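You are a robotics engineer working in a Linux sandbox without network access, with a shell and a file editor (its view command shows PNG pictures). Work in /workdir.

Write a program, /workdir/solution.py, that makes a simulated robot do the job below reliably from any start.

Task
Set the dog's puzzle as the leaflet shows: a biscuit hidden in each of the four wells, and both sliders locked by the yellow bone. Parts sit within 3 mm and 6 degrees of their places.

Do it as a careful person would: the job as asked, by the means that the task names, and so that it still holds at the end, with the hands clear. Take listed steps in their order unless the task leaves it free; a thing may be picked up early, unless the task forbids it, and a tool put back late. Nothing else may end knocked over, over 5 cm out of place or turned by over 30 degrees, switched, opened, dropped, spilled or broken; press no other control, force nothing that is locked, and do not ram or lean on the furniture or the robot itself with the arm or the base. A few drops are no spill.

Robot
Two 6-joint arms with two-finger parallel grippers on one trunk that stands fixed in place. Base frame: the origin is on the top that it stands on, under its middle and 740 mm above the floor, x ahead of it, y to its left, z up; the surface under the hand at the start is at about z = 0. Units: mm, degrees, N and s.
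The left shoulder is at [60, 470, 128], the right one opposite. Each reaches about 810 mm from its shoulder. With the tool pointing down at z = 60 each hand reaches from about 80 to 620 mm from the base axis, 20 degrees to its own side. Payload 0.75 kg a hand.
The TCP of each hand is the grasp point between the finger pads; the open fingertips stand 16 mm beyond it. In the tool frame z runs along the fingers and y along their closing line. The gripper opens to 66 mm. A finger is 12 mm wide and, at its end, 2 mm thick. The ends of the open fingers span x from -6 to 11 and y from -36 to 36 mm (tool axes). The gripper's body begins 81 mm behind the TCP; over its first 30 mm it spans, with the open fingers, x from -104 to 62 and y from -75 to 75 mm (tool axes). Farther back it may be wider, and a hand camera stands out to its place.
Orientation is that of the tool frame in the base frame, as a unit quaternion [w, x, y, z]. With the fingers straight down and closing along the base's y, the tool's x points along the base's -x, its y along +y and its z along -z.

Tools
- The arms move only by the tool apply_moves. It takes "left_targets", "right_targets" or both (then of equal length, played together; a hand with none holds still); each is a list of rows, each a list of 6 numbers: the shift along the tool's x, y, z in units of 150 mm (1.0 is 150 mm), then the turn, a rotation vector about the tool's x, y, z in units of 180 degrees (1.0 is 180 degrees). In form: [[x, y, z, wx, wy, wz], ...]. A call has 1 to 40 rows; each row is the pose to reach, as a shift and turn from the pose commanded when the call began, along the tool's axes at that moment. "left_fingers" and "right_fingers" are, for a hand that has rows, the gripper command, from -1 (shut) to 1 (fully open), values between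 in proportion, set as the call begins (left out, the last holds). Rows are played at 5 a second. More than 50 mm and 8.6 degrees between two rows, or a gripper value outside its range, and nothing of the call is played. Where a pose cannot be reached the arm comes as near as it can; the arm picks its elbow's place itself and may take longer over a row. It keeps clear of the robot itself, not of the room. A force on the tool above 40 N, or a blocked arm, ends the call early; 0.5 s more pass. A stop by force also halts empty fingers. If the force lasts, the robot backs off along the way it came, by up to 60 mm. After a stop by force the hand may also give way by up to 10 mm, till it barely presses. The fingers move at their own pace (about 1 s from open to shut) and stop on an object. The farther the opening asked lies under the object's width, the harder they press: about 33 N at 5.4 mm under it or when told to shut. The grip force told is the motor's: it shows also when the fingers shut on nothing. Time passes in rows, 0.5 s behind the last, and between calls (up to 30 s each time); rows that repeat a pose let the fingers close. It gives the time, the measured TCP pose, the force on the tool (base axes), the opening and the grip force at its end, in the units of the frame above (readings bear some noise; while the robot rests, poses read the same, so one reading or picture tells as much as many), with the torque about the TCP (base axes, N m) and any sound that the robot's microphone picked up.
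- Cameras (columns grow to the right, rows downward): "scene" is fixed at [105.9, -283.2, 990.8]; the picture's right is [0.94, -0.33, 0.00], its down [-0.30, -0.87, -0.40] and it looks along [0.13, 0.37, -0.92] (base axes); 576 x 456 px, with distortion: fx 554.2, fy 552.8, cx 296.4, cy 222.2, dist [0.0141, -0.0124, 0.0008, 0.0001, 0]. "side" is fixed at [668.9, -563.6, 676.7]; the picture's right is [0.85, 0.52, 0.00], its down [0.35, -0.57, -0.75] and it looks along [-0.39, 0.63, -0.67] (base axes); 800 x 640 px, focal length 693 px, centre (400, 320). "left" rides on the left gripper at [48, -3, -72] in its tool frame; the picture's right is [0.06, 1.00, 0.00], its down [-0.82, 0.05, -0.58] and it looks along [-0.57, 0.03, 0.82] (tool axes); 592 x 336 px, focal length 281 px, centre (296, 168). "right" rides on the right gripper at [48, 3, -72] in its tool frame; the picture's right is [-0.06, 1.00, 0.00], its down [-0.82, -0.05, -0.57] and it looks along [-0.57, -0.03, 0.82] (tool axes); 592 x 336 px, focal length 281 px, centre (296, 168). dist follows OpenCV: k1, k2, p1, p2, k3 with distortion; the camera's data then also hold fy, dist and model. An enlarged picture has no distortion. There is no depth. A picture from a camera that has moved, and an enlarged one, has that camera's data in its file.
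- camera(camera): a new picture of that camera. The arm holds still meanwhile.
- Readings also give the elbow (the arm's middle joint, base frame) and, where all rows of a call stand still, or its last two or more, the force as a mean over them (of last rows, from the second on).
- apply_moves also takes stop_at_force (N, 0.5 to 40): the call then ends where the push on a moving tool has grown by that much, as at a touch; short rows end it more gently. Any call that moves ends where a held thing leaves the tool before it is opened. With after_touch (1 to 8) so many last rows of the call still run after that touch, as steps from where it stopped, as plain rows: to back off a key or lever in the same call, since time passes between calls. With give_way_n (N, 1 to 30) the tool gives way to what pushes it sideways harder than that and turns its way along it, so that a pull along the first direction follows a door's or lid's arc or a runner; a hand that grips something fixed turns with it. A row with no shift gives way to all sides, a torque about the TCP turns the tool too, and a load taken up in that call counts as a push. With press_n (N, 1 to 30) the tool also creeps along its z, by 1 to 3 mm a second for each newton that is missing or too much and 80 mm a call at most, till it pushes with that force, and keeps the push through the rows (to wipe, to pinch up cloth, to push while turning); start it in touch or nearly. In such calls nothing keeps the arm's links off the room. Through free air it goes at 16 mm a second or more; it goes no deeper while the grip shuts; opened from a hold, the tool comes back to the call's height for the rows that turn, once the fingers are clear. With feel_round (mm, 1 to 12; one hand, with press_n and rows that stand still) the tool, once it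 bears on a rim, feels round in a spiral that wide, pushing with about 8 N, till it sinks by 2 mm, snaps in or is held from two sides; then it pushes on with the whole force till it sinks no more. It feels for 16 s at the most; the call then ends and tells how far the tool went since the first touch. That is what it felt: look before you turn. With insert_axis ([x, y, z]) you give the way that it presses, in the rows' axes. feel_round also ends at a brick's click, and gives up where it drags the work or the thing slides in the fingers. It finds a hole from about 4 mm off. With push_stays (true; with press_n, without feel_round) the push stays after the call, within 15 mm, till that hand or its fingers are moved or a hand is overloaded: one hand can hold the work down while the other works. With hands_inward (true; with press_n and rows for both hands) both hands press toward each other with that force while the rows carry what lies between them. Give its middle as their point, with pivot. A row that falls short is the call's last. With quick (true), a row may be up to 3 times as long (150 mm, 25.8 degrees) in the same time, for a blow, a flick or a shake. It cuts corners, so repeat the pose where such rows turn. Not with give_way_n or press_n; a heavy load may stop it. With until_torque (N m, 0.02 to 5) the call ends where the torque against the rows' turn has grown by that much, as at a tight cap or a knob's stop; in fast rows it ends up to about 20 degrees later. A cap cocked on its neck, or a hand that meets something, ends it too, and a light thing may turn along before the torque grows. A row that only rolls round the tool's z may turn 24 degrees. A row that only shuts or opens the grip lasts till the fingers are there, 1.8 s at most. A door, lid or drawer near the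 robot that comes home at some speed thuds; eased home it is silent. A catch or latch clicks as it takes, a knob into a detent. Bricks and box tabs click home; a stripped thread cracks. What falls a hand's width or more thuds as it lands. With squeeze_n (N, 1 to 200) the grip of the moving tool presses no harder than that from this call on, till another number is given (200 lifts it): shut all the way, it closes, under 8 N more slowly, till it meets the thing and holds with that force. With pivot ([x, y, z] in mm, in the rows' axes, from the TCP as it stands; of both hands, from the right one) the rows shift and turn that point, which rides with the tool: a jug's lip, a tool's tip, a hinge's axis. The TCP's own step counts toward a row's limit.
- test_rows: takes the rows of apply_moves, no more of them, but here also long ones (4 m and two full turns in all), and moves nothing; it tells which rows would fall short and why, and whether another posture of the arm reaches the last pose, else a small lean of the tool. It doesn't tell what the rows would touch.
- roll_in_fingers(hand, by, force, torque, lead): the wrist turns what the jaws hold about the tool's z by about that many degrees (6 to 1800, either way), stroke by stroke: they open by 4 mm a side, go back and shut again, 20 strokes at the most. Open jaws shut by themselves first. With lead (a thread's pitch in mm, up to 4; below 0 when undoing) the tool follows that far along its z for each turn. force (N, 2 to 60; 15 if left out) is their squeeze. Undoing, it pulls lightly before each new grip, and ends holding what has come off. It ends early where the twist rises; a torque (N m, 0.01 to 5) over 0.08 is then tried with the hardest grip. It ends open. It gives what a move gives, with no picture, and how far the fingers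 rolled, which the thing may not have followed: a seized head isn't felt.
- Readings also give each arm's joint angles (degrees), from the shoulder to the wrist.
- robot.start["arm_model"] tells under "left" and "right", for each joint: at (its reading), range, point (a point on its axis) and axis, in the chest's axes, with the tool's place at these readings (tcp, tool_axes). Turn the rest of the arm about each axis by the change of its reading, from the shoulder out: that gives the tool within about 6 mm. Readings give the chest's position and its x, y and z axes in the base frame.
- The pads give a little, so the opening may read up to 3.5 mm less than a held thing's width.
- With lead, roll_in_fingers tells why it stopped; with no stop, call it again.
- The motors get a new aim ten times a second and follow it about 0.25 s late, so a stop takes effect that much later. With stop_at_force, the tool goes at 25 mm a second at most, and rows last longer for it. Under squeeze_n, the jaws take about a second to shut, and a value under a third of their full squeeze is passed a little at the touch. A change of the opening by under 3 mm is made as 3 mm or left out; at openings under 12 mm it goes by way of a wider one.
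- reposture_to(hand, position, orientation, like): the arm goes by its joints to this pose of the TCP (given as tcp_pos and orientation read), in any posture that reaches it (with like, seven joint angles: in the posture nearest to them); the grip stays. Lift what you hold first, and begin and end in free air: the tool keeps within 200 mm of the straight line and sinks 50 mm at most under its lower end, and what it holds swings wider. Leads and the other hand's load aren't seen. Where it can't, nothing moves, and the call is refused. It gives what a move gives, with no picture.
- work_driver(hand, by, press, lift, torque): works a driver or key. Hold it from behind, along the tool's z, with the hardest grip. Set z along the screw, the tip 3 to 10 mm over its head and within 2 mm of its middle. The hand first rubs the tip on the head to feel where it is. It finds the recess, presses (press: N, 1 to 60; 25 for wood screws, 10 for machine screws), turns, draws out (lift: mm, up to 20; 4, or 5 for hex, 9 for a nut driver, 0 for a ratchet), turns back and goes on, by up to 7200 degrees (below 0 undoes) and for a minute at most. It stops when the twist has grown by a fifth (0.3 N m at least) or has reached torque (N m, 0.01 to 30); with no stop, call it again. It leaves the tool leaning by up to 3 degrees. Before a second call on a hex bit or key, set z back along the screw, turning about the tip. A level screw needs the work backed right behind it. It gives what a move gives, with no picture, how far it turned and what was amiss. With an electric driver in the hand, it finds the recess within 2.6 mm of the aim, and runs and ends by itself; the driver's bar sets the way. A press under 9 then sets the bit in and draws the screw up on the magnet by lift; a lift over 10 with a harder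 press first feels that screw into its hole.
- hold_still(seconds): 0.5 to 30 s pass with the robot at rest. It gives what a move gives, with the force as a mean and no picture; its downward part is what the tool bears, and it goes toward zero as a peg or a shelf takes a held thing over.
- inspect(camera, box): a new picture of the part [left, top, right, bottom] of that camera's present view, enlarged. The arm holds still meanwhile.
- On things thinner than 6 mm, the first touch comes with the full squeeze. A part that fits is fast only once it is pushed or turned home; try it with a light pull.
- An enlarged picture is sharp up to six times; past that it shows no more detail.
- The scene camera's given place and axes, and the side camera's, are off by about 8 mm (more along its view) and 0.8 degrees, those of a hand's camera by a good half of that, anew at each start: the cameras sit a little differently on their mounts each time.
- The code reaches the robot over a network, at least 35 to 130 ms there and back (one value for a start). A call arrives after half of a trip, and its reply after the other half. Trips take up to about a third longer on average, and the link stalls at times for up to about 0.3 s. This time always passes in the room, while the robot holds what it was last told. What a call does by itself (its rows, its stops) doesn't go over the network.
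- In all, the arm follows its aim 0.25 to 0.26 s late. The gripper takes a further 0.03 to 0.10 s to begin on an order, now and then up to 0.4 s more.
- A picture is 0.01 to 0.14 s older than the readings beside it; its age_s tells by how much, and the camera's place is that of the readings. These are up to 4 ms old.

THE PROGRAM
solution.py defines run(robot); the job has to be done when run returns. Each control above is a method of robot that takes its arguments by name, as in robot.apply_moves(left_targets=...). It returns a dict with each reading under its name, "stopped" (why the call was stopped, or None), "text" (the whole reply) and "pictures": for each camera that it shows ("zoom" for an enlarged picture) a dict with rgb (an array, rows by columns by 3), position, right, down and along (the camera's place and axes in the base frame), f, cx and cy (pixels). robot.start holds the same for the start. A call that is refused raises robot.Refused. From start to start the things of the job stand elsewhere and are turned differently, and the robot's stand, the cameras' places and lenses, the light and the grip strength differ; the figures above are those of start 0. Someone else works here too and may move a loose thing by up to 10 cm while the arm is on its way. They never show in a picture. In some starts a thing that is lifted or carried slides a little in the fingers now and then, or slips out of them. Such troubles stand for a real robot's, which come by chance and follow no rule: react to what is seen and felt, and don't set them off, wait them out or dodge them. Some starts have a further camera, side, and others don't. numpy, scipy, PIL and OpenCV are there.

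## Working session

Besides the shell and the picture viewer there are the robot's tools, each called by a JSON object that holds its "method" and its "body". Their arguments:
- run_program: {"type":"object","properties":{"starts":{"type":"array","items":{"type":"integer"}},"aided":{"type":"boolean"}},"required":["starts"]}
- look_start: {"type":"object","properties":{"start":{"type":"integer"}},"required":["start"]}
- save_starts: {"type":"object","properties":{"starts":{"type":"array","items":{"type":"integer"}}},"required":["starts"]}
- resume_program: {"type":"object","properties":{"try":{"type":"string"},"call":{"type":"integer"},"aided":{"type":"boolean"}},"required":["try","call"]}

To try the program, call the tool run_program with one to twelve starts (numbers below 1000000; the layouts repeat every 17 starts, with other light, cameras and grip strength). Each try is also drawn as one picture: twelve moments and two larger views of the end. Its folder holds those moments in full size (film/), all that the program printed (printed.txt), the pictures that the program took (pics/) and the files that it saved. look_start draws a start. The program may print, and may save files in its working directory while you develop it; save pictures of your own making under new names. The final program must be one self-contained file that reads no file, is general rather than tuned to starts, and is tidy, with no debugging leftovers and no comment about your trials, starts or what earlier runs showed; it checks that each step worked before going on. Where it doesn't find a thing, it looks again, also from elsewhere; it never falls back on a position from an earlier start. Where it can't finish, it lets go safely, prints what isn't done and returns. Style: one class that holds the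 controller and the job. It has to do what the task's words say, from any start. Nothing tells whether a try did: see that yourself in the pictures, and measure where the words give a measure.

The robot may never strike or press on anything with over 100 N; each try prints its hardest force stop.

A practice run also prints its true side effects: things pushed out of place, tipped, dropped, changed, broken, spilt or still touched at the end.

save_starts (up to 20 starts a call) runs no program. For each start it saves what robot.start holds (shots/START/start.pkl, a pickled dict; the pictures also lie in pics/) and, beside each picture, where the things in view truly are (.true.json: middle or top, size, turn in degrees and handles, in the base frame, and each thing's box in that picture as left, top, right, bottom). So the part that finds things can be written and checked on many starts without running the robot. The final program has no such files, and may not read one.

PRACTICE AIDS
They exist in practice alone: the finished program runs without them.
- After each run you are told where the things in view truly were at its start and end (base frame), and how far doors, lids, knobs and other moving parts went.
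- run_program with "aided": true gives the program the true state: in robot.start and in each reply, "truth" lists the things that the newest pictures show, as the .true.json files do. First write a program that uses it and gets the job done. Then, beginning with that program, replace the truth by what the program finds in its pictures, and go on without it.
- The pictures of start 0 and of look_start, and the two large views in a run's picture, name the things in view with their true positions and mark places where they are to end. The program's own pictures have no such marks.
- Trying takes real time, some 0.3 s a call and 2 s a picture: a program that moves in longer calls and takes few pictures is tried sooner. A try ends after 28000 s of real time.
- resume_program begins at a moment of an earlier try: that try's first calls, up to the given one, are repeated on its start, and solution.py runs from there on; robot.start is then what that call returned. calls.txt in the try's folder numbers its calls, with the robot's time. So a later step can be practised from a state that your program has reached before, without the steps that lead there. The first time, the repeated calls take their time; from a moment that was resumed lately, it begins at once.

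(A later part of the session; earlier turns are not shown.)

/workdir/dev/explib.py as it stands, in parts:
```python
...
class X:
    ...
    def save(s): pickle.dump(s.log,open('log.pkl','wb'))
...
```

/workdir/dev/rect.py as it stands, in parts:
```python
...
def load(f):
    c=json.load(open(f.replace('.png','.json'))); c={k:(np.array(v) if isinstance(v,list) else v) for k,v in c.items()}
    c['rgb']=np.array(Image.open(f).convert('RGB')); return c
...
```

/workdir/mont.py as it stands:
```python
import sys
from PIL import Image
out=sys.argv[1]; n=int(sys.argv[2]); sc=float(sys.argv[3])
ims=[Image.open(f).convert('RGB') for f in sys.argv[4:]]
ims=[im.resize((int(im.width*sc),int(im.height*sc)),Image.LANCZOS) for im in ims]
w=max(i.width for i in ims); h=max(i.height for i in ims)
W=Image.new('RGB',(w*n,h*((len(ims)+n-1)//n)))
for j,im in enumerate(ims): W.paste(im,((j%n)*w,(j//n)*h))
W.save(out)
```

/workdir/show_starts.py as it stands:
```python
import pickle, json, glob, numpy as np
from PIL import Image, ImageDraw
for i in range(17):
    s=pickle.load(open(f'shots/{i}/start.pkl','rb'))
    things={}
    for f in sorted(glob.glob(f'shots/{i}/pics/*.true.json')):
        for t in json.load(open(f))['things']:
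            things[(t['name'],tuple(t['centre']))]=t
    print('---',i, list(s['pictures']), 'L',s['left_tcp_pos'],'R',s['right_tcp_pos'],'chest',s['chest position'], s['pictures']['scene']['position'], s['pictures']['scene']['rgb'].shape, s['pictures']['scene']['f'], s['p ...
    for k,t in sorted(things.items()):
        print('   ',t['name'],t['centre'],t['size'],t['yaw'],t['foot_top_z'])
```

```bash
cd /workdir && cat dev/partfit.py dev/fingfit.py dev/colors.py solution.py; python3 show_starts.py | head -220
```

```text
import sys; sys.path.insert(0,'dev')
from geomfit import *
def box(hx,hy,z0,z1,b):
    V=[]
    for sx in(1,-1):
        for sy in(1,-1):
            for z,sz in((z0,-1),(z1,1)):
                c=np.array([sx*(hx-b),sy*(hy-b),z-sz*b])
                for d in([1,0,0],[0,1,0],[0,0,1],[.707,.707,0],[.707,0,.707],[0,.707,.707]): V.append(c+b*np.array(d)*[sx,sy,sz])
    return np.array(V)
def lathe(prof,x=0,y=0,n=32):
    t=np.arange(n)*2*np.pi/n
    return np.concatenate([np.stack([x+r*np.cos(t),y+r*np.sin(t),z+0*t],1) for r,z in prof])
def knob(g,z0,top):
    b=g['hb']
    return [lathe([(g['sr'],z0),(g['sr'],top-3)]),lathe([(g['hr']-b,top-g['hh']),(g['hr']-.3*b,top-g['hh']+.3*b),(g['hr'],top-g['hh']+b),(g['hr'],top-b),(g['hr']-.3*b,top-.3*b),(g['hr']-b,top)])]
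K0=dict(sr=8.5,hr=10,hh=6,hb=1.5)
MODELS={'blue slider':(dict(hx=26,hy=25,z1=7,ux=26,uy=19,z2=13,b=1,top=35,**K0),lambda g:[box(g['hx'],g['hy'],0,g['z1'],g['b']),box(g['ux'],g['uy'],g['z1'],g['z2'],g['b'])]+knob(g,g['z2'],g['top'])),
'green square cover':(dict(hx=23,z1=16,b=1,top=40,**K0),lambda g:[box(g['hx'],g['hx'],0,g['z1'],g['b'])]+knob(g,g['z1'],g['top'])),
'red round cover':(dict(r=25,z1=12,r2=16,z2=32,top=52,**K0),lambda g:[lathe([(g['r'],0),(g['r'],g['z1']),(g['r2'],g['z2'])])]+knob(g,g['z2'],g['top'])),
'yellow bone block':(dict(hx=28,hy=25,z1=12,b=1,bx=16,by=7,bz=34,bb=2,px=18,py=6,pr=6.5,pz=34,pb=2),lambda g:[box(g['hx'],g['hy'],0,g['z1'],g['b']),box(g['bx'],g['by'],g['z1'],g['bz'],g['bb'])]+[lathe([(g['pr'],g['z1']),(g['pr'],g['pz']-g['pb']),(g['pr']-g['pb'],g['pz'])],s*g['px'],u*g['py']) for s in(1,-1) for u in(1,-1)]),
'dog biscuit':(dict(r=13,r0=11,r1=12.3,z1=2,z2=6,top=16),lambda g:[lathe([(g['r0'],0),(g['r1'],g['z1']),(g['r'],g['z2']),(g['r'],g['top']-g['z2']),(g['r1'],g['top']-g['z1']),(g['r0'],g['top'])])])}
def sil(prims,c,R,t,step=5,inner=False):
    hs=[];out=[]
    for V in prims:
        uv=project(c,R,t,V); h=cv2.convexHull(uv.astype(np.float32),returnPoints=False)[:,0]; hs.append((h,uv[h]))
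    base=0
    for k,(h,q) in enumerate(hs):
        e=np.roll(q,-1,0)-q; L=np.linalg.norm(e,axis=1); cum=np.r_[0,np.cumsum(L)]; s=np.arange(step/2,cum[-1],step); j=np.searchsorted(cum,s,'right')-1; a=(s-cum[j])/L[j]
        p=q[j]+e[j]*a[:,None]; n=np.stack([e[j,1],-e[j,0]],1)/L[j,None]; ok=np.ones(len(p),bool)
        for k2,(h2,q2) in enumerate(hs):
            if k2==k or (inner and k2<k): continue
            e2=np.roll(q2,-1,0)-q2; n2=np.stack([e2[:,1],-e2[:,0]],1); n2/=np.linalg.norm(n2,axis=1)[:,None]
            ok&=(((p[:,None]-q2[None])*n2[None]).sum(2).max(1)>2)
        out.append((base+h[j][ok],base+np.roll(h,-1)[j][ok],a[ok],p[ok],n[ok])); base+=len(prims[k])
    return [np.concatenate([o[i] for o in out]) for i in range(5)]
CH={'blue slider':[-1,0,1],'green square cover':[-.5,1,-.5],'red round cover':[1,-.5,-.5],'yellow bone block':[.5,.5,-1],'dog biscuit':[1,0,-1]}
if __name__=='__main__':
  g,poses=pickle.load(open('dev/geom.pkl','rb')); poses={p[0]:p[1:] for p in poses}
  jj=0
  for name,(g,mk) in MODELS.items():
    views=[];objs=[]
    for run in('runs/003_start0','runs/003_start15'):
        log=pickle.load(open(run+'/log.pkl','rb')); T=log[0]['truth']; b=T[0]
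        Rb=Rot.from_euler('z',b['yaw'],degrees=True).as_matrix(); pb=np.array([*b['centre'][:2],0])
        for o in T:
            if o['name']!=name or (name=='dog biscuit' and o is not T[1]): continue
            p=Rb.T@(np.array([*o['centre'][:2],0])-pb); objs.append(np.array([p[0],p[1],np.radians(o['yaw']-b['yaw'])*30,0,0,0,0]))
            for d in log:
                if d['tag']=='zoom'+name:
                    c=d['pics']['zoom']; R,t=poses[run+d['cam']]; uv=project(c,R,t,p[None]+[0,0,15])[0]; H,W=c['rgb'].shape[:2]
                    if 60<uv[0]<W-60 and 60<uv[1]<H-60:
                        ch=gaussian_filter(c['rgb'].astype(float)@CH[name],1.)
                        views.append(dict(c=c,R=R,t=t,o=len(objs)-1,k=int(d['cam']=='side'),img=np.dstack([ch]*3)))
    objs=np.array(objs); keys=list(g)
    def pose(v,ob):
        o=ob[v['o']]; return v['R']@Rot.from_euler('z',o[2]/30).as_matrix(),v['t']+v['R']@[o[0],o[1],0]+np.r_[o[3+2*v['k']:5+2*v['k']],0]
    for it,w in enumerate([20,14,10,8,6,5,4,4,3]):
        ms=[]
        for v in views:
            a,b,al,p,n=sil(mk(g),v['c'],*pose(v,objs)); off,ok=measure(v['img'],p,n,w,-np.ones(len(p)),6); ms.append((a[ok],b[ok],al[ok,None],(p+n*off[:,None])[ok],n[ok]))
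        def un(x): return {k:g[k]+x[j]*(it>1) for j,k in enumerate(keys)},objs+x[len(keys):].reshape(-1,7)
        def f(x):
            gg,ob=un(x); V=np.concatenate(mk(gg))
            return np.concatenate([((project(v['c'],*pose(v,ob),V[a]*(1-al)+V[b]*al)-m)*n).sum(1) for v,(a,b,al,m,n) in zip(views,ms)]+[x[:len(keys)]*1.,ob[:,3:].ravel()*.5])
        r=least_squares(f,np.zeros(len(keys)+objs.size),loss='cauchy',f_scale=max(.7,w/6),max_nfev=15); g,objs=un(r.x)
    print(name,len(views),np.median(abs(r.fun)),{k:round(float(x),2) for k,x in g.items()})
    for v in views:
        if v['k']:
            im=v['c']['rgb'].copy()
            for p in sil(mk(g),v['c'],*pose(v,objs),inner=True)[3]: cv2.circle(im,(int((p[0]-.5)*16),int((p[1]-.5)*16)),20,(255,255,255),-1,cv2.LINE_AA,4)
            uv=project(v['c'],*pose(v,objs),np.array([[0,0,18.]]))[0]
            Image.fromarray(im).crop((uv[0]-270,uv[1]-240,uv[0]+270,uv[1]+240)).save(f'pics/p{jj:02d}.png'); jj+=1
import sys; sys.path.insert(0,'dev')
from geomfit import *
from kin import *
import glob
np.set_printoptions(precision=2,suppress=True,linewidth=200,sign=' ',floatmode='fixed')
F0=dict(ya=0,th=2,ox=.3,oy=.3,ix=0,iy=.03,zb=16,xb=-6)
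def fmodel(g,w):
    g=type('o',(),g); E=[]
    for s in(1,-1):
        y=w/2+g.ya; A=np.array([6,s*y,16]); B=np.array([g.xb,s*y,g.zb]); C=np.array([6,s*(y+g.th),16])
        E.append(seg(A,B,8,[0,-s,0],'tip')); E.append(seg(A,C,2,[1,0,1],'top'))
        E.append(seg(C,C+22*np.array([g.ox,s*g.oy,-1]),25,[1,s,0],'outer'))
        E.append(seg(B,B+50*np.array([g.ix,s*g.iy,-1]),25,[0,-s,0],'inner'))
    return [np.concatenate([e[i] for e in E]) for i in range(4)]
def mv(g,v,R,t,w):
    P,T,N,K=fmodel(g,v['w']); c=v['c']
    uv=project(c,R,t,P); tt=project(c,R,t,P+T*.1)-uv; tt/=np.linalg.norm(tt,axis=1)[:,None]; n=np.stack([tt[:,1],-tt[:,0]],1)
    n*=np.sign(((project(c,R,t,P+N*.1)-uv)*n).sum(1))[:,None]
    off,ok=measure(v['img'],uv,n,w,np.ones(len(P)),15); ok&=(uv[:,0]>3)&(uv[:,0]<589)&(uv[:,1]<333)
    return np.where(ok)[0],(uv+n*off[:,None])[ok],n[ok]
views=[];cams=[]
for run in sorted(glob.glob('runs/005_*')):
    log=pickle.load(open(run+'/log.pkl','rb'))
    for h in('left','right'):
        c=log[0]['pics'][h]; Rt=quat2R(log[0][h+'_orientation']); R=camR(c)@Rt; p=Rt.T@(c['position']-log[0][h+'_tcp_pos'])
        cams.append([R,-R@p,R.copy(),p])
        for i,d in enumerate(log):
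            if d['tag']=='picfing' and d['cam']==h:
                c=d['pics'][h]; views.append(dict(c=c,w=log[i-1][h+'_width'],k=len(cams)-1,img=gaussian_filter(np.minimum(c['rgb'].astype(float),110),(.7,.7,0))))
g=dict(F0); keys=list(g)
for it,w in enumerate([30,24,18,14,10,8,6,4,3,3,2]):
    ms=[mv(g,v,*cams[v['k']][:2],w) for v in views]
    def un(x):
        y=x[len(keys):].reshape(-1,6)
        return {k:g[k]+x[j] for j,k in enumerate(keys)},[[c[0]@rv(e[:3]/100),c[1]+e[3:],c[2],c[3]] for c,e in zip(cams,y)]
    def f(x):
        gg,cs=un(x)
        return np.concatenate([((project(v['c'],*cs[v['k']][:2],fmodel(gg,v['w'])[0][i])-m)*n).sum(1) for v,(i,m,n) in zip(views,ms)]+[np.degrees(logR(c[2].T@c[0]))*(1 if it>5 else 5) for c in cs]+[[(gg[k]-F0[k])*(.3 if it>5 else 10) for k in('ya','th','zb','xb')]])
    r=least_squares(f,np.zeros(len(keys)+6*len(cams)),loss='cauchy',f_scale=max(.5,w/4),max_nfev=8); g,cams=un(r.x)
print(np.median(abs(r.fun)),{k:round(float(x),3) for k,x in g.items()})
for c in cams: print(c[3],-c[0].T@c[1]-c[3],np.degrees(logR(c[2].T@c[0])))
W=Image.new('RGB',(592*3,336*2))
for j,v in enumerate(views[:6]):
    im=v['c']['rgb'].copy()
    for p in project(v['c'],*cams[v['k']][:2],fmodel(g,v['w'])[0]): cv2.circle(im,(int((p[0]-.5)*16),int((p[1]-.5)*16)),16,(255,0,0),-1,cv2.LINE_AA,4)
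    W.paste(Image.fromarray(im),((j%3)*592,(j//3)*336))
W.save('pics/m.png')
pickle.dump(cams,open('dev/cams.pkl','wb'))
import pickle, json, glob, numpy as np, cv2, collections
S=collections.defaultdict(list)
for i in range(17):
    s=pickle.load(open(f'shots/{i}/start.pkl','rb'))
    for cam,p in s['pictures'].items():
        rgb=p['rgb'].astype(np.float32); hsv=cv2.cvtColor(rgb/255,cv2.COLOR_RGB2HSV)
        m=(hsv[...,1]<.25)&(hsv[...,2]>.3)&(hsv[...,2]<.75); tb=np.median(rgb[m],0); S['table '+cam].append([*tb,tb[0]/tb[1],tb[2]/tb[1]])
        wb=rgb*(tb.mean()/tb); hsv=cv2.cvtColor(wb/255,cv2.COLOR_RGB2HSV); h=np.where(hsv[...,0]>300,hsv[...,0]-360,hsv[...,0])
        for t in json.load(open(f'shots/{i}/pics/000_{cam}.true.json'))['things']:
            l,u,r,b=t['box']; sl=np.s_[u:b,l:r]
            if t['name']=='leaflet': continue
            if 'board' in t['name']:
                v=hsv[sl][...,2]; k=v>np.percentile(v,80)
                if k.sum()>500: S['cream'].append([np.median(h[sl][k]),np.median(hsv[sl][k,1]),np.median(v[k])*255,np.median(v[k])*255/tb.mean()])
            k=(hsv[sl][...,1]>.42)&(hsv[sl][...,2]>.2)
            if k.mean()>(.4 if 'board' not in t['name'] else .1): S[t['name']].append([*np.percentile(h[sl][k],[10,50,90]),np.median(hsv[sl][k,1]),np.median(hsv[sl][k,2])*255/tb.mean()])
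np.set_printoptions(precision=2,suppress=True,linewidth=200)
for k,v in S.items(): print(k,len(v),'min',np.min(v,0),'med',np.median(v,0),'max',np.max(v,0))
import numpy as np, pickle, time
from scipy.spatial.transform import Rotation as Rot
def quat2R(q): return Rot.from_quat([q[1],q[2],q[3],q[0]]).as_matrix()
def rv(v): return Rot.from_rotvec(v).as_matrix()
def logR(R): return Rot.from_matrix(R).as_rotvec()
DOWN=np.diag([-1.,1,-1])
def down(yaw,lean=0):
    return rv([0,0,np.radians(yaw)])@rv([0,-np.radians(lean),0])@DOWN
class X:
    def __init__(s,robot):
        s.r=robot; s.last=robot.start; s.log=[]
        s.cmd={h:(np.array(s.last[h+'_tcp_pos'],float),DOWN.copy()) for h in('left','right')}
        s.rec('start',robot.start)
    def rec(s,tag,r,**kw):
        d={k:v for k,v in r.items() if k!='pictures'}
        d['pics']={c:{k:v for k,v in p.items()} for c,p in r.get('pictures',{}).items()}
        d['tag']=tag; d['cmd']={h:(v[0].copy(),v[1].copy()) for h,v in s.cmd.items()}; d.update(kw)
        s.log.append(d)
    def save(s): pickle.dump(s.log,open('log.pkl','wb'))
    def move(s,h,p,R=None,step=30,astep=7,hold=0,tag='move',**kw):
        p0,R0=s.cmd[h]; p=np.array(p,float)
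        if R is None: R=R0
        w=logR(R0.T@R); d=R0.T@(p-p0)
        n=int(max(1,np.ceil(np.linalg.norm(d)/step),np.ceil(np.degrees(np.linalg.norm(w))/astep)))
        rows=[list(d*k/n/150)+list(w*k/n/np.pi) for k in range(1,n+1)]
        rows+= [rows[-1]]*hold
        if 'fingers' in kw: kw[h+'_fingers']=kw.pop('fingers')
        r=s.r.apply_moves(**{h+'_targets':rows},**kw)
        s.cmd[h]=(p,R); s.last=r; s.rec(tag,r,hand=h)
        if r['stopped']: print('STOP',r['text'])
        return r
    def pic(s,c,tag=''):
        r=s.r.camera(camera=c); s.rec('pic'+tag,r,cam=c); return r['pictures'][c]
    def zoom(s,c,box,tag=''):
        r=s.r.inspect(camera=c,box=[int(round(b)) for b in box]); s.rec('zoom'+tag,r,cam=c); return r['pictures']['zoom']
    def proj(s,pic,P):
        d=np.array(P)-pic['position']; z=d@pic['along']
        return np.array([pic['cx']+pic['f']*(d@pic['right'])/z, pic['cy']+pic['f']*(d@pic['down'])/z]),z
    def zoom_at(s,c,pic,P,size,tag=''):
        uv,z=s.proj(pic,P); H,W=pic['rgb'].shape[:2]
        hh=size/2*pic['f']/z; hw=hh*W/H
        box=[max(0,uv[0]-hw),max(0,uv[1]-hh),min(W,uv[0]+hw),min(H,uv[1]+hh)]
        try: return s.zoom(c,box,tag)
        except s.r.Refused as e: print('refused',e)
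    def path(s,h,poses,tag='path',**kw):
        p0,R0=s.cmd[h]
        rows=[list(R0.T@(p-p0)/150)+list(logR(R0.T@R)/np.pi) for p,R in poses]
        if 'fingers' in kw: kw[h+'_fingers']=kw.pop('fingers')
        r=s.r.apply_moves(**{h+'_targets':rows},**kw)
        s.cmd[h]=poses[-1]; s.last=r; s.rec(tag,r,hand=h)
        if r['stopped']: print('STOP',r['text'])
        return r
import numpy as np
from scipy.spatial.transform import Rotation as Rot
def rv(v): return Rot.from_rotvec(v).as_matrix()
def logR(R): return Rot.from_matrix(R).as_rotvec()
def quat2R(q): return Rot.from_quat([q[1],q[2],q[3],q[0]]).as_matrix()
J=[0,1,3,4,5,6]
class Kin:
    def __init__(s,start,h):
        m=start['arm_model'][h]; c=np.array(start['chest position'])
        s.at=np.radians(np.array(m['at'])[J]); s.pt=np.array(m['point'])[J]+c; s.ax=np.array(m['axis'])[J]; s.ax/=np.linalg.norm(s.ax,axis=1)[:,None]
        s.tcp=np.array(m['tcp'])+c; s.R=Rot.from_matrix(np.array(m['tool_axes']).T).as_matrix()
    def fk(s,q,jac=False):
        R=np.eye(3); t=np.zeros(3); ax=[];pt=[]
        for i in range(6):
            ax.append(R@s.ax[i]); pt.append(R@s.pt[i]+t)
            Q=rv(s.ax[i]*(q[i]-s.at[i])); t=R@(s.pt[i]-Q@s.pt[i])+t; R=R@Q
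        p=R@s.tcp+t
        if jac: 
            ax=np.array(ax); return p,R@s.R,np.vstack([np.cross(ax,p-np.array(pt)).T,ax.T])
        return p,R@s.R
    def ik(s,p,R,q):
        q=q.copy()
        for _ in range(20):
            pp,RR,Jm=s.fk(q,True); e=np.r_[p-pp,logR(R@RR.T)]
            q+=np.linalg.solve(Jm,e)
            if abs(e).max()<1e-6: break
        return q
def run(robot):
    x=X(robot); rng=np.random.default_rng(0)
    k=Kin(robot.start,'left')
    x.move('right',[200,-450,280])
    for ip,(c,yaw) in enumerate((([290,40,90],-63),([300,-35,90],-20),([200,150,90],-110))):
        c=np.array(c,float); R=down(yaw)
        x.move('left',c+[0,0,60],R); r=x.move('left',c,R)
        q0=k.ik(c,R,np.radians(np.array(r['left_joint angles'])[J]))
        for proc in 'ABCDEF':
            for n in range(11):
                p=c+np.r_[rng.uniform(-1.5,1.5,2),0]; q=k.ik(p,R,q0); up=np.array([0,0,1.])
                jp=lambda d:k.fk(q+np.radians(d))
                if proc=='A': poses=[(p+up*35,R),(p+up*35,R),(p+up*17,R),(p,R)]
                if proc=='B': poses=[(p+up*35,R),(p+up*35,R)]+[(p+up*z,R) for z in(25,17,11,6,3,0)]
                d=np.array([1.,-3.5,1.5,1.5,2,1.5])
                if proc=='C': poses=[jp(d),jp(d),jp(d*.5),jp(d*0)]
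                if proc=='D': poses=[jp(d),jp(d),jp(d*0)]
                if proc=='E': poses=[jp(d),jp(d)]+[jp(d*f) for f in(.75,.5,.25,0)]
                if proc=='F':
                    e=np.array([1.,0,1.5,1.5,2,1.5]); u=np.array([0,-3.5,0,0,0,0])
                    poses=[jp(u+e),jp(u-e*.8),jp(u*.8+e*.6),jp(u*.6-e*.45),jp(u*.4+e*.3),jp(u*.2-e*.15),jp(0*e)]
                x.path('left',poses,tag=f'{ip}{proc}')
    x.save()
--- 0 ['scene', 'right', 'left', 'side'] L [323.0, 146.8, 276.9] R [324.3, -142.5, 253.9] chest [-0.1, -0.0, 128.1] [ 105.9 -283.2  990.8] (456, 576, 3) 554.2 (336, 592, 3) 281.2 [60.0, 470.0, -48.0]
< truncated lines 243-267 >
...35.0]
    dog biscuit [4.0, -251.0, 8.0] [26.0, 26.0, 16.0] 93.0 [0.0, 16.0]
    dog biscuit [157.0, -223.0, 8.0] [26.0, 26.0, 16.0] 46.0 [0.0, 16.0]
    dog biscuit [214.0, -271.0, 8.0] [26.0, 26.0, 16.0] 128.0 [0.0, 16.0]
    dog biscuit [374.0, -197.0, 8.0] [26.0, 26.0, 16.0] -108.0 [0.0, 16.0]
    dog puzzle board [350.0, 9.0, 21.0] [210.0, 184.0, 42.0] 170.0 [0.0, 42.0]
    green square cover [219.0, -164.0, 20.0] [46.0, 46.0, 40.0] 78.0 [0.0, 40.0]
    red round cover [135.0, -29.0, 26.0] [50.0, 50.0, 52.0] 115.0 [0.0, 52.0]
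    yellow bone block [352.0, 239.0, 17.0] [56.0, 50.0, 34.0] -126.0 [0.0, 34.0]
--- 3 ['scene', 'right', 'left', 'side'] L [319.5, 152.7, 225.1] R [337.0, -109.1, 248.2] chest [-0.2, 0.2, 128.1] [-2.7210e+02  6.0000e-01  1.3287e+03] (456, 576, 3) 619.4 (336, 592, 3) 281.2 [60.0, 470.0, -48.0]
    blue slider [251.0, -254.0, 18.0] [52.0, 50.0, 35.0] -129.0 [0.0, 35.0]
    blue slider [306.0, 243.0, 18.0] [52.0, 50.0, 35.0] 1.0 [0.0, 35.0]
    dog biscuit [121.0, 205.0, 8.0] [26.0, 26.0, 16.0] 95.0 [0.0, 16.0]
    dog biscuit [125.0, 264.0, 8.0] [26.0, 26.0, 16.0] -52.0 [0.0, 16.0]
    dog biscuit [208.0, 302.0, 8.0] [26.0, 26.0, 16.0] 133.0 [0.0, 16.0]
    dog biscuit [229.0, 206.0, 8.0] [26.0, 26.0, 16.0] 66.0 [0.0, 16.0]
    dog puzzle board [193.0, 9.0, 21.0] [210.0, 184.0, 42.0] 164.0 [0.0, 42.0]
    green square cover [347.0, 386.0, 20.0] [46.0, 46.0, 40.0] 133.0 [0.0, 40.0]
    leaflet [563.0, 181.0, 133.0] [420.0, 193.0, 265.0] -71.0 [0.0, 265.0]
    red round cover [405.0, -160.0, 26.0] [50.0, 50.0, 52.0] 14.0 [0.0, 52.0]
    yellow bone block [284.0, -352.0, 17.0] [56.0, 50.0, 34.0] 164.0 [0.0, 34.0]
--- 4 ['scene', 'right', 'left', 'side'] L [284.5, 58.9, 266.1] R [279.3, -217.1, 318.9] chest [0.0, 0.0, 127.8] [ 480.5  127.8 1343.8] (456, 576, 3) 619.4 (336, 592, 3) 281.2 [60.0, 470.0, -48.0]
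    blue slider [340.0, -245.0, 18.0] [52.0, 50.0, 35.0] 166.0 [0.0, 35.0]
    blue slider [463.0, 124.0, 18.0] [52.0, 50.0, 35.0] -3.0 [0.0, 35.0]
    dog biscuit [285.0, 185.0, 8.0] [26.0, 26.0, 16.0] 50.0 [0.0, 16.0]
    dog biscuit [355.0, 61.0, 8.0] [26.0, 26.0, 16.0] 12.0 [0.0, 16.0]
    dog biscuit [388.0, 210.0, 8.0] [26.0, 26.0, 16.0] -165.0 [0.0, 16.0]
    dog biscuit [432.0, 24.0, 8.0] [26.0, 26.0, 16.0] -33.0 [0.0, 16.0]
    dog puzzle board [213.0, -97.0, 21.0] [210.0, 184.0, 42.0] -180.0 [0.0, 42.0]
    green square cover [316.0, 308.0, 20.0] [46.0, 46.0, 40.0] -15.0 [0.0, 40.0]
    leaflet [631.0, -97.0, 133.0] [420.0, 193.0, 265.0] -90.0 [0.0, 265.0]
    red round cover [242.0, -277.0, 26.0] [50.0, 50.0, 52.0] 33.0 [0.0, 52.0]
    yellow bone block [132.0, -323.0, 17.0] [56.0, 50.0, 34.0] -28.0 [0.0, 34.0]
--- 5 ['scene', 'right', 'left', 'side'] L [330.4, 128.9, 225.5] R [331.8, -124.9, 224.8] chest [0.0, 0.0, 128.0] [ 327.5  383.2 1347.7] (456, 576, 3) 579.8 (336, 592, 3) 281.2 [60.0, 470.0, -48.0]
    blue slider [299.0, -316.0, 18.0] [52.0, 50.0, 35.0] 159.0 [0.0, 35.0]
    blue slider [477.0, 101.0, 18.0] [52.0, 50.0, 35.0] 114.0 [0.0, 35.0]
    dog biscuit [234.0, 221.0, 8.0] [26.0, 26.0, 16.0] -103.0 [0.0, 16.0]
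    dog biscuit [253.0, 272.0, 8.0] [26.0, 26.0, 16.0] -14.0 [0.0, 16.0]
    dog biscuit [315.0, 250.0, 8.0] [26.0, 26.0, 16.0] -86.0 [0.0, 16.0]
    dog biscuit [373.0, 280.0, 8.0] [26.0, 26.0, 16.0] 67.0 [0.0, 16.0]
    dog puzzle board [245.0, 10.0, 21.0] [210.0, 184.0, 42.0] 137.0 [0.0, 42.0]
    green square cover [468.0, 314.0, 20.0] [46.0, 46.0, 40.0] -37.0 [0.0, 40.0]
    leaflet [662.0, 50.0, 133.0] [420.0, 193.0, 265.0] -82.0 [0.0, 265.0]
    red round cover [479.0, -200.0, 26.0] [50.0, 50.0, 52.0] 169.0 [0.0, 52.0]
    yellow bone block [198.0, -230.0, 17.0] [56.0, 50.0, 34.0] 177.0 [0.0, 34.0]
--- 6 ['scene', 'right', 'left', 'side'] L [347.8, 71.2, 247.3] R [305.5, -180.2, 297.1] chest [-0.0, 0.0, 128.1] [ 421.2  -75.4 1446. ] (456, 576, 3) 610.2 (336, 592, 3) 281.2 [60.0, 470.0, -48.0]
    blue slider [304.0, -372.0, 18.0] [52.0, 50.0, 35.0] 136.0 [0.0, 35.0]
    blue slider [438.0, 224.0, 18.0] [52.0, 50.0, 35.0] 110.0 [0.0, 35.0]
    dog biscuit [148.0, 283.0, 8.0] [26.0, 26.0, 16.0] -57.0 [0.0, 16.0]
    dog biscuit [186.0, 129.0, 8.0] [26.0, 26.0, 16.0] -64.0 [0.0, 16.0]
    dog biscuit [291.0, 309.0, 8.0] [26.0, 26.0, 16.0] 67.0 [0.0, 16.0]
    dog biscuit [322.0, 209.0, 8.0] [26.0, 26.0, 16.0] 60.0 [0.0, 16.0]
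    dog puzzle board [235.0, -42.0, 21.0] [210.0, 184.0, 42.0] 28.0 [0.0, 42.0]
    green square cover [359.0, 300.0, 20.0] [46.0, 46.0, 40.0] -30.0 [0.0, 40.0]
    leaflet [640.0, 60.0, 133.0] [420.0, 193.0, 265.0] -96.0 [0.0, 265.0]
    red round cover [210.0, -317.0, 26.0] [50.0, 50.0, 52.0] -109.0 [0.0, 52.0]
    yellow bone block [493.0, -245.0, 17.0] [56.0, 50.0, 34.0] 25.0 [0.0, 34.0]
--- 7 ['scene', 'right', 'left', 'side'] L [347.9, 69.7, 248.9] R [338.3, -247.0, 226.9] chest [-0.2, 0.0, 127.9] [-1.055e+02 -6.000e-01  9.549e+02] (456, 576, 3) 551.1 (336, 592, 3) 281.2 [60.0, 470.0, -48.0]
    blue slider [283.0, -294.0, 18.0] [52.0, 50.0, 35.0] -17.0 [0.0, 35.0]
    blue slider [418.0, 126.0, 18.0] [52.0, 50.0, 35.0] -173.0 [0.0, 35.0]
    dog biscuit [198.0, 251.0, 8.0] [26.0, 26.0, 16.0] 165.0 [0.0, 16.0]
    dog biscuit [206.0, 140.0, 8.0] [26.0, 26.0, 16.0] 158.0 [0.0, 16.0]
    dog biscuit [258.0, 166.0, 8.0] [26.0, 26.0, 16.0] -132.0 [0.0, 16.0]
    dog biscuit [265.0, 106.0, 8.0] [26.0, 26.0, 16.0] -91.0 [0.0, 16.0]
    dog puzzle board [308.0, -64.0, 21.0] [210.0, 184.0, 42.0] -180.0 [0.0, 42.0]
    green square cover [304.0, 319.0, 20.0] [46.0, 46.0, 40.0] 172.0 [0.0, 40.0]
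    leaflet [586.0, -112.0, 133.0] [420.0, 193.0, 265.0] -97.0 [0.0, 265.0]
    red round cover [380.0, -206.0, 26.0] [50.0, 50.0, 52.0] 110.0 [0.0, 52.0]
    yellow bone block [160.0, -241.0, 17.0] [56.0, 50.0, 34.0] 74.0 [0.0, 34.0]
--- 8 ['scene', 'right', 'left', 'side'] L [322.1, 147.0, 225.7] R [338.3, -104.8, 224.3] chest [0.0, 0.0, 127.9] [   5.8 -105.1 1052.3] (456, 576, 3) 444.9 (336, 592, 3) 281.2 [60.0, 470.0, -48.0]
    blue slider [325.0, -422.0, 18.0] [52.0, 50.0, 35.0] -52.0 [0.0, 35.0]
    blue slider [462.0, 129.0, 18.0] [52.0, 50.0, 35.0] -60.0 [0.0, 35.0]
    dog biscuit [234.0, 201.0, 8.0] [26.0, 26.0, 16.0] 77.0 [0.0, 16.0]
    dog biscuit [251.0, 265.0, 8.0] [26.0, 26.0, 16.0] -53.0 [0.0, 16.0]
    dog biscuit [325.0, 179.0, 8.0] [26.0, 26.0, 16.0] 2.0 [0.0, 16.0]
    dog biscuit [332.0, 294.0, 8.0] [26.0, 26.0, 16.0] 102.0 [0.0, 16.0]
    dog puzzle board [219.0, 12.0, 21.0] [210.0, 184.0, 42.0] -11.0 [0.0, 42.0]
    green square cover [494.0, 214.0, 20.0] [46.0, 46.0, 40.0] -106.0 [0.0, 40.0]
    leaflet [632.0, -152.0, 133.0] [420.0, 193.0, 265.0] -104.0 [0.0, 265.0]
    red round cover [209.0, -146.0, 26.0] [50.0, 50.0, 52.0] 95.0 [0.0, 52.0]
    yellow bone block [292.0, -294.0, 17.0] [56.0, 50.0, 34.0] 104.0 [0.0, 34.0]
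--- 9 ['scene', 'right', 'left', 'side'] L [289.3, 16.7, 222.3] R [297.3, -193.1, 308.6] chest [-0.1, -0.2, 128.0] [ 271.1 -235.8 1082. ] (456, 576, 3) 478.6 (336, 592, 3) 281.2 [60.0, 470.0, -48.0]
    blue slider [347.0, -320.0, 18.0] [52.0, 50.0, 35.0] 90.0 [0.0, 35.0]
    blue slider [377.0, 89.0, 18.0] [52.0, 50.0, 35.0] 0.0 [0.0, 35.0]
    dog biscuit [175.0, -35.0, 8.0] [26.0, 26.0, 16.0] 164.0 [0.0, 16.0]
    dog biscuit [244.0, 60.0, 8.0] [26.0, 26.0, 16.0] 101.0 [0.0, 16.0]
    dog biscuit [336.0, 221.0, 8.0] [26.0, 26.0, 16.0] -55.0 [0.0, 16.0]
    dog biscuit [443.0, 80.0, 8.0] [26.0, 26.0, 16.0] -125.0 [0.0, 16.0]
    dog puzzle board [368.0, -108.0, 21.0] [210.0, 184.0, 42.0] -82.0 [0.0, 42.0]
    green square cover [357.0, 294.0, 20.0] [46.0, 46.0, 40.0] -133.0 [0.0, 40.0]
    leaflet [640.0, -10.0, 133.0] [420.0, 193.0, 265.0] -76.0 [0.0, 265.0]
    red round cover [160.0, -248.0, 26.0] [50.0, 50.0, 52.0] -90.0 [0.0, 52.0]
    yellow bone block [458.0, -429.0, 17.0] [56.0, 50.0, 34.0] -22.0 [0.0, 34.0]
--- 10 ['scene', 'right', 'left', 'side'] L [333.6, 120.0, 223.3] R [323.3, -146.3, 246.4] chest [-0.0, 0.1, 127.9] [-103.4  -19.3 1042.6] (456, 576, 3) 555.7 (336, 592, 3) 281.2 [60.0, 470.0, -48.0]
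    blue slider [108.0, -309.0, 18.0] [52.0, 50.0, 35.0] -42.0 [0.0, 35.0]
    blue slider [233.0, 134.0, 18.0] [52.0, 50.0, 35.0] 179.0 [0.0, 35.0]
    dog biscuit [-5.0, 223.0, 8.0] [26.0, 26.0, 16.0] 141.0 [0.0, 16.0]
    dog biscuit [72.0, 88.0, 8.0] [26.0, 26.0, 16.0] 164.0 [0.0, 16.0]
    dog biscuit [141.0, 304.0, 8.0] [26.0, 26.0, 16.0] 40.0 [0.0, 16.0]
    dog biscuit [234.0, 221.0, 8.0] [26.0, 26.0, 16.0] 138.0 [0.0, 16.0]
    dog puzzle board [217.0, -48.0, 21.0] [210.0, 184.0, 42.0] -92.0 [0.0, 42.0]
    green square cover [219.0, 340.0, 20.0] [46.0, 46.0, 40.0] 50.0 [0.0, 40.0]
    leaflet [511.0, -137.0, 133.0] [420.0, 193.0, 265.0] -86.0 [0.0, 265.0]
    red round cover [284.0, -230.0, 26.0] [50.0, 50.0, 52.0] 115.0 [0.0, 52.0]
    yellow bone block [16.0, -172.0, 17.0] [56.0, 50.0, 34.0] 152.0 [0.0, 34.0]
--- 11 ['scene', 'right', 'left', 'side'] L [356.1, 220.0, 225.6] R [342.2, -91.5, 224.0] chest [-0.0, 0.2, 128.1] [-190.4  -19.9 1410.6] (456, 576, 3) 619.4 (336, 592, 3) 281.2 [60.0, 470.0, -48.0]
    blue slider [340.0, 221.0, 18.0] [52.0, 50.0, 35.0] -79.0 [0.0, 35.0]
    blue slider [387.0, -339.0, 18.0] [52.0, 50.0, 35.0] 51.0 [0.0, 35.0]
    dog biscuit [85.0, 170.0, 8.0] [26.0, 26.0, 16.0] 136.0 [0.0, 16.0]
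    dog biscuit [116.0, 240.0, 8.0] [26.0, 26.0, 16.0] -156.0 [0.0, 16.0]
    dog biscuit [193.0, 369.0, 8.0] [26.0, 26.0, 16.0] -57.0 [0.0, 16.0]
    dog biscuit [194.0, 233.0, 8.0] [26.0, 26.0, 16.0] -75.0 [0.0, 16.0]
    dog puzzle board [285.0, 14.0, 21.0] [210.0, 184.0, 42.0] -120.0 [0.0, 42.0]
    green square cover [361.0, 305.0, 20.0] [46.0, 46.0, 40.0] 160.0 [0.0, 40.0]
    leaflet [562.0, 11.0, 133.0] [420.0, 193.0, 265.0] -87.0 [0.0, 265.0]
    red round cover [392.0, -176.0, 26.0] [50.0, 50.0, 52.0] 95.0 [0.0, 52.0]
    yellow bone block [253.0, -234.0, 17.0] [56.0, 50.0, 34.0] 140.0 [0.0, 34.0]
--- 12 ['scene', 'right', 'left', 'side'] L [357.8, 217.4, 225.0] R [330.2, -129.0, 250.4] chest [0.2, 0.2, 128.0] [  58.1   -6.6 1080.9] (456, 576, 3) 467.4 (336, 592, 3) 281.2 [60.0, 470.0, -48.0]
    blue slider [253.0, -388.0, 18.0] [52.0, 50.0, 35.0] -45.0 [0.0, 35.0]
    blue slider [505.0, 149.0, 18.0] [52.0, 50.0, 35.0] -60.0 [0.0, 35.0]
    dog biscuit [180.0, 155.0, 8.0] [26.0, 26.0, 16.0] -140.0 [0.0, 16.0]
    dog biscuit [251.0, 205.0, 8.0] [26.0, 26.0, 16.0] -80.0 [0.0, 16.0]
    dog biscuit [254.0, 338.0, 8.0] [26.0, 26.0, 16.0] -41.0 [0.0, 16.0]
    dog biscuit [289.0, 280.0, 8.0] [26.0, 26.0, 16.0] 64.0 [0.0, 16.0]
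    dog puzzle board [295.0, 9.0, 21.0] [210.0, 184.0, 42.0] -174.0 [0.0, 42.0]
    green square cover [416.0, 348.0, 20.0] [46.0, 46.0, 40.0] -142.0 [0.0, 40.0]
    leaflet [673.0, -35.0, 133.0] [420.0, 193.0, 265.0] -88.0 [0.0, 265.0]
    red round cover [485.0, -65.0, 26.0] [50.0, 50.0, 52.0] 178.0 [0.0, 52.0]
    yellow bone block [286.0, -164.0, 17.0] [56.0, 50.0, 34.0] 7.0 [0.0, 34.0]
--- 13 ['scene', 'right', 'left', 'side'] L [348.6, 64.0, 222.7] R [311.0, -280.4, 287.8] chest [-0.1, 0.1, 128.0] [ -16.5  -20.5 1040. ] (456, 576, 3) 475.2 (336, 592, 3) 281.2 [60.0, 470.0, -48.0]
    blue slider [367.0, -310.0, 18.0] [52.0, 50.0, 35.0] -156.0 [0.0, 35.0]
    blue slider [498.0, 14.0, 18.0] [52.0, 50.0, 35.0] 82.0 [0.0, 35.0]
    dog biscuit [144.0, 50.0, 8.0] [26.0, 26.0, 16.0] 153.0 [0.0, 16.0]
    dog biscuit [166.0, -25.0, 8.0] [26.0, 26.0, 16.0] 37.0 [0.0, 16.0]
    dog biscuit [212.0, 79.0, 8.0] [26.0, 26.0, 16.0] -113.0 [0.0, 16.0]
    dog biscuit [250.0, 286.0, 8.0] [26.0, 26.0, 16.0] -1.0 [0.0, 16.0]
    dog puzzle board [331.0, -130.0, 21.0] [210.0, 184.0, 42.0] -94.0 [0.0, 42.0]
    green square cover [365.0, 98.0, 20.0] [46.0, 46.0, 40.0] 153.0 [0.0, 40.0]
    leaflet [658.0, -146.0, 133.0] [420.0, 193.0, 265.0] -88.0 [0.0, 265.0]
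    red round cover [501.0, -265.0, 26.0] [50.0, 50.0, 52.0] -178.0 [0.0, 52.0]
    yellow bone block [250.0, -350.0, 17.0] [56.0, 50.0, 34.0] 14.0 [0.0, 34.0]
--- 14 ['scene', 'right', 'left', 'side'] L [335.6, 113.9, 224.5] R [304.9, -180.9, 287.8] chest [0.1, 0.1, 128.0] [ 569.6  317.  1314.3] (456, 576, 3) 619.4 (336, 592, 3) 281.2 [60.0, 470.0, -48.0]
    blue slider [16.0, -127.0, 18.0] [52.0, 50.0, 35.0] -115.0 [0.0, 35.0]
    blue slider [145.0, 278.0, 18.0] [52.0, 50.0, 35.0] 90.0 [0.0, 35.0]
    dog biscuit [181.0, -260.0, 8.0] [26.0, 26.0, 16.0] 92.0 [0.0, 16.0]
    dog biscuit [233.0, -246.0, 8.0] [26.0, 26.0, 16.0] -146.0 [0.0, 16.0]
    dog biscuit [299.0, -287.0, 8.0] [26.0, 26.0, 16.0] -135.0 [0.0, 16.0]
    dog biscuit [391.0, -233.0, 8.0] [26.0, 26.0, 16.0] 11.0 [0.0, 16.0]
    dog puzzle board [198.0, -43.0, 21.0] [210.0, 184.0, 42.0] -68.0 [0.0, 42.0]
    green square cover [111.0, -249.0, 20.0] [46.0, 46.0, 40.0] -113.0 [0.0, 40.0]
    red round cover [21.0, 234.0, 26.0] [50.0, 50.0, 52.0] -73.0 [0.0, 52.0]
    yellow bone block [276.0, 218.0, 17.0] [56.0, 50.0, 34.0] 164.0 [0.0, 34.0]
--- 15 ['scene', 'right', 'left', 'side'] L [312.6, 167.4, 259.9] R [279.4, -77.3, 280.1] chest [-0.2, -0.0, 127.9] [-89.2  87.4 946.1] (456, 576, 3) 458.2 (336, 592, 3) 281.2 [60.0, 470.0, -48.0]
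    blue slider [-30.0, -194.0, 18.0] [52.0, 50.0, 35.0] 163.0 [0.0, 35.0]
    blue slider [46.0, 226.0, 18.0] [52.0, 50.0, 35.0] 39.0 [0.0, 35.0]
    dog biscuit [58.0, -171.0, 8.0] [26.0, 26.0, 16.0] 90.0 [0.0, 16.0]
    dog biscuit [162.0, -281.0, 8.0] [26.0, 26.0, 16.0] 70.0 [0.0, 16.0]
    dog biscuit [191.0, -144.0, 8.0] [26.0, 26.0, 16.0] 51.0 [0.0, 16.0]
    dog biscuit [222.0, -210.0, 8.0] [26.0, 26.0, 16.0] -140.0 [0.0, 16.0]
    dog puzzle board [246.0, 54.0, 21.0] [210.0, 184.0, 42.0] -36.0 [0.0, 42.0]
    green square cover [358.0, -135.0, 20.0] [46.0, 46.0, 40.0] -100.0 [0.0, 40.0]
    red round cover [151.0, 267.0, 26.0] [50.0, 50.0, 52.0] 142.0 [0.0, 52.0]
    yellow bone block [261.0, 304.0, 17.0] [56.0, 50.0, 34.0] -119.0 [0.0, 34.0]
--- 16 ['scene', 'right', 'left', 'side'] L [434.7, 330.3, 225.5] R [289.8, -1.6, 223.3] chest [-0.0, -0.1, 127.9] [ 346.7   45.8 1068.4] (456, 576, 3) 387.5 (336, 592, 3) 281.2 [60.0, 470.0, -48.0]
    blue slider [79.0, -105.0, 18.0] [52.0, 50.0, 35.0] -135.0 [0.0, 35.0]
    blue slider [128.0, 210.0, 18.0] [52.0, 50.0, 35.0] -107.0 [0.0, 35.0]
    dog biscuit [7.0, -116.0, 8.0] [26.0, 26.0, 16.0] 15.0 [0.0, 16.0]
    dog biscuit [165.0, -92.0, 8.0] [26.0, 26.0, 16.0] 159.0 [0.0, 16.0]
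    dog biscuit [320.0, 28.0, 8.0] [26.0, 26.0, 16.0] 47.0 [0.0, 16.0]
    dog biscuit [383.0, -62.0, 8.0] [26.0, 26.0, 16.0] 52.0 [0.0, 16.0]
    dog puzzle board [388.0, 234.0, 21.0] [210.0, 184.0, 42.0] -40.0 [0.0, 42.0]
    green square cover [1.0, -221.0, 20.0] [46.0, 46.0, 40.0] 117.0 [0.0, 40.0]
    red round cover [232.0, 28.0, 26.0] [50.0, 50.0, 52.0] 85.0 [0.0, 52.0]
    yellow bone block [11.0, 284.0, 17.0] [56.0, 50.0, 34.0] 123.0 [0.0, 34.0]
```

```bash
cd /workdir && python3 mont.py pics/m.png 3 1.0 shots/{0,1,2,3,4,5}/pics/000_scene.png; python3 - <<'E'
import re
s=open('dev/colors.py').read()
s=s.replace("            l,u,r,b=t['box']","            if 'box' not in t: continue\n            l,u,r,b=t['box']")
open('dev/colors.py','w').write(s)
E
python3 dev/colors.py
```

```text
table scene 17 min [113.   114.   108.     0.95   0.89] med [130.   130.   125.     1.     0.95] max [154.   154.   153.     1.06   1.02]
cream 63 min [ 33.88   0.07 164.27   1.31] med [ 38.58   0.15 208.06   1.55] max [229.72   0.18 266.49   1.75]
dog puzzle board 48 min [ 6.62 30.18 33.25  0.44  0.54] med [30.85 32.62 34.91  0.48  0.94] max [ 32.65  34.12 216.08   0.54   1.15]
dog biscuit 153 min [24.9  26.47 26.92  0.51  0.8 ] med [26.23 27.45 28.37  0.55  1.22] max [27.54 29.04 31.39  0.6   1.39]
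blue slider 87 min [213.32 214.85 215.82   0.47   0.49] med [215.06 216.15 217.8    0.6    1.01] max [217.5  218.97 220.47   0.65   1.4 ]
yellow bone block 40 min [37.55 41.71 43.48  0.5   0.8 ] med [41.54 44.04 46.26  0.72  1.28] max [45.05 48.29 53.5   0.82  1.53]
red round cover 46 min [0.61 3.04 4.09 0.57 0.67] med [3.41 4.4  5.47 0.68 0.94] max [4.18 5.51 7.56 0.72 1.27]
green square cover 33 min [113.55 119.13 121.1    0.44   0.55] med [120.21 122.36 124.24   0.46   0.86] max [123.64 125.58 127.88   0.5    1.09]
table right 17 min [113.   117.   116.     0.92   0.92] med [140.   145.   140.     0.99   0.96] max [167.   172.   164.     1.07   1.05]
table left 17 min [116.   121.   114.     0.94   0.9 ] med [142.   141.   134.     0.99   0.95] max [177.   174.   169.     1.13   1.01]
table side 17 min [126.   123.   120.     0.95   0.89] med [137.   138.   133.     0.99   0.96] max [156.   158.   152.     1.05   0.99]
```

View /workdir/pics/m.png

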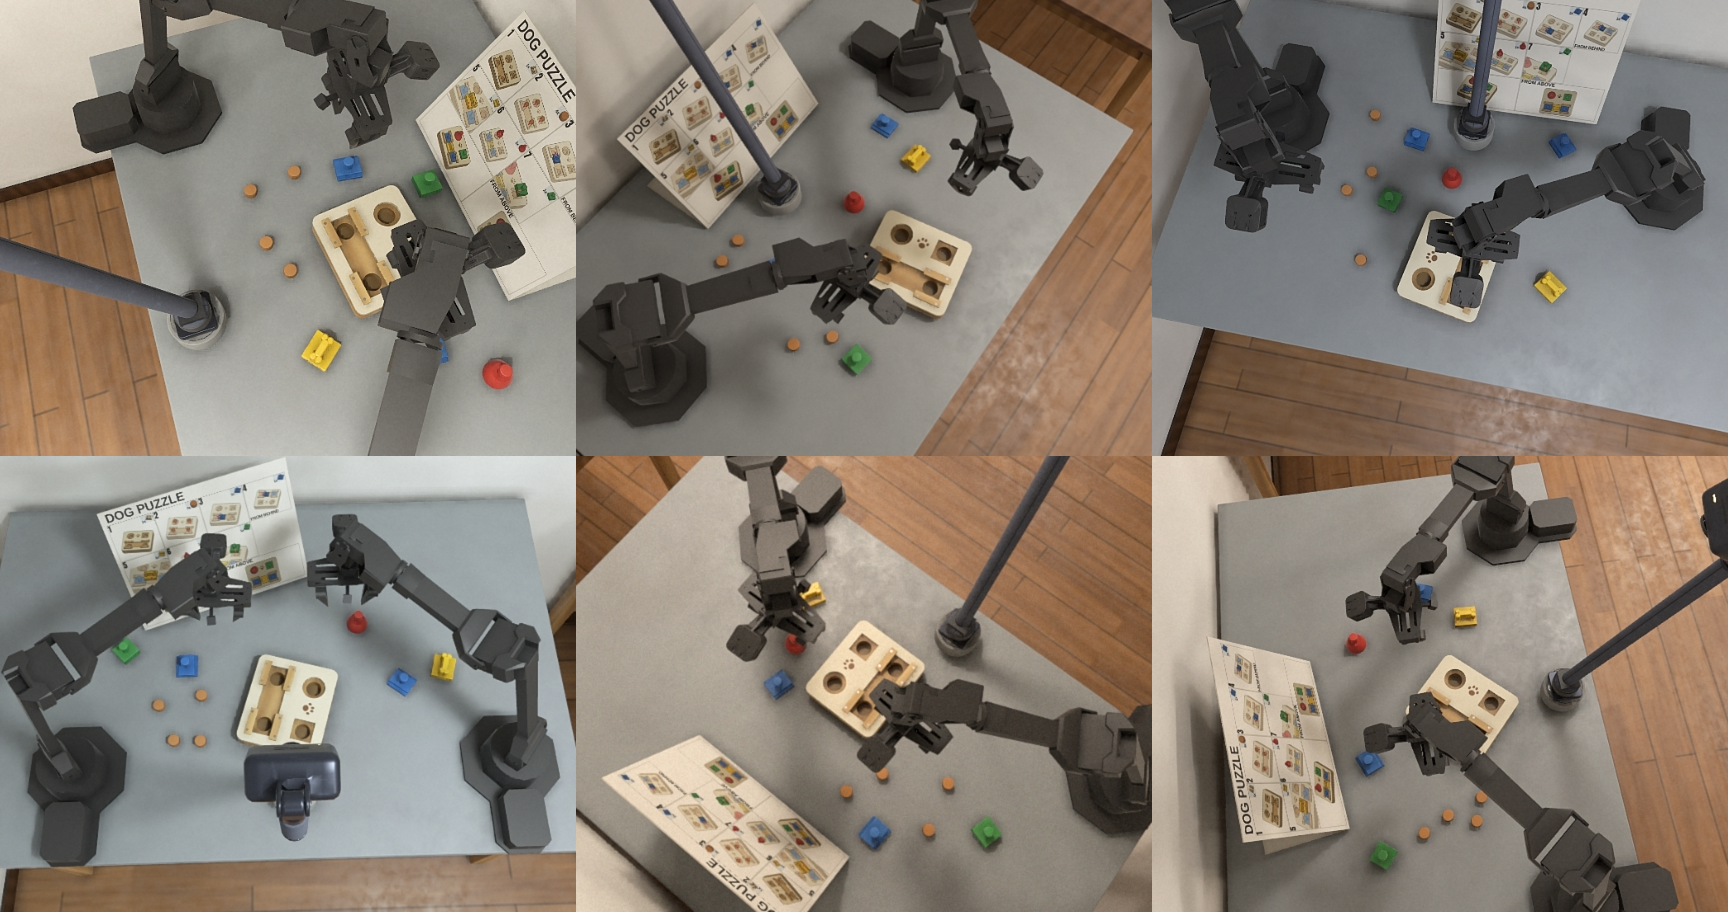

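```bash
cd /workdir && ls runs/005_start12/pics | head -80 | tr '\n' ' '; python3 - <<'E'
import pickle, numpy as np
from PIL import Image
W=Image.new('RGB',(592*3,336*4)); j=0
for s in (12,3,5,8):
    log=pickle.load(open(f'runs/005_start{s}/log.pkl','rb'))
    P=[d for d in log if d['tag']=='picpose']
    for d in (P[0],P[5],P[15]):
        W.paste(Image.fromarray(d['pics'][d['cam']]['rgb']),((j%3)*592,(j//3)*336)); j+=1
    print(len(P),[d['cam'][0] for d in P])
W.save('pics/m.png')
E
```

```text
000_left.json 000_left.png 000_right.json 000_right.png 000_scene.json 000_scene.png 000_side.json 000_side.png 005_left.json 005_left.png 007_left.json 007_left.png 010_left.json 010_left.png 014_left.json 014_left.png 016_left.json 016_left.png 019_left.json 019_left.png 021_left.json 021_left.png 023_left.json 023_left.png 026_left.json 026_left.png 029_left.json 029_left.png 031_left.json 031_left.png 034_left.json 034_left.png 036_left.json 036_left.png 039_left.json 039_left.png 041_left.json 041_left.png 044_left.json 044_left.png 046_left.json 046_left.png 049_left.json 049_left.png 051_left.json 051_left.png 053_left.json 053_left.png 055_left.json 055_left.png 058_left.json 058_left.png 060_left.json 060_left.png 062_left.json 062_left.png 065_left.json 065_left.png 070_right.json 070_right.png 072_right.json 072_right.png 075_right.json 075_right.png 079_right.json 079_right.png 081_right.json 081_right.png 084_right.json 084_right.png 086_right.json 086_right.png 089_right.json 089_right.png 091_right.json 091_right.png 093_right.json 093_right.png 095_right.json 095_right.png 44 ['l', 'l', 'l', 'l', 'l', 'l', 'l', 'l', 'l', 'l', 'l', 'l', 'l', 'l', 'l', 'l', 'l', 'l', 'l', 'l', 'l', 'l', 'r', 'r', 'r', 'r', 'r', 'r', 'r', 'r', 'r', 'r', 'r', 'r', 'r', 'r', 'r',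 'r', 'r', 'r', 'r', 'r', 'r', 'r']
44 ['l', 'l', 'l', 'l', 'l', 'l', 'l', 'l', 'l', 'l', 'l', 'l', 'l', 'l', 'l', 'l', 'l', 'l', 'l', 'l', 'l', 'l', 'r', 'r', 'r', 'r', 'r', 'r', 'r', 'r', 'r', 'r', 'r', 'r', 'r', 'r', 'r', 'r', 'r', 'r', 'r', 'r', 'r', 'r']
44 ['l', 'l', 'l', 'l', 'l', 'l', 'l', 'l', 'l', 'l', 'l', 'l', 'l', 'l', 'l', 'l', 'l', 'l', 'l', 'l', 'l', 'l', 'r', 'r', 'r', 'r', 'r', 'r', 'r', 'r', 'r', 'r', 'r', 'r', 'r', 'r', 'r', 'r', 'r', 'r', 'r', 'r', 'r', 'r']
44 ['l', 'l', 'l', 'l', 'l', 'l', 'l', 'l', 'l', 'l', 'l', 'l', 'l', 'l', 'l', 'l', 'l', 'l', 'l', 'l', 'l', 'l', 'r', 'r', 'r', 'r', 'r', 'r', 'r', 'r', 'r', 'r', 'r', 'r', 'r', 'r', 'r', 'r', 'r', 'r', 'r', 'r', 'r', 'r']
```

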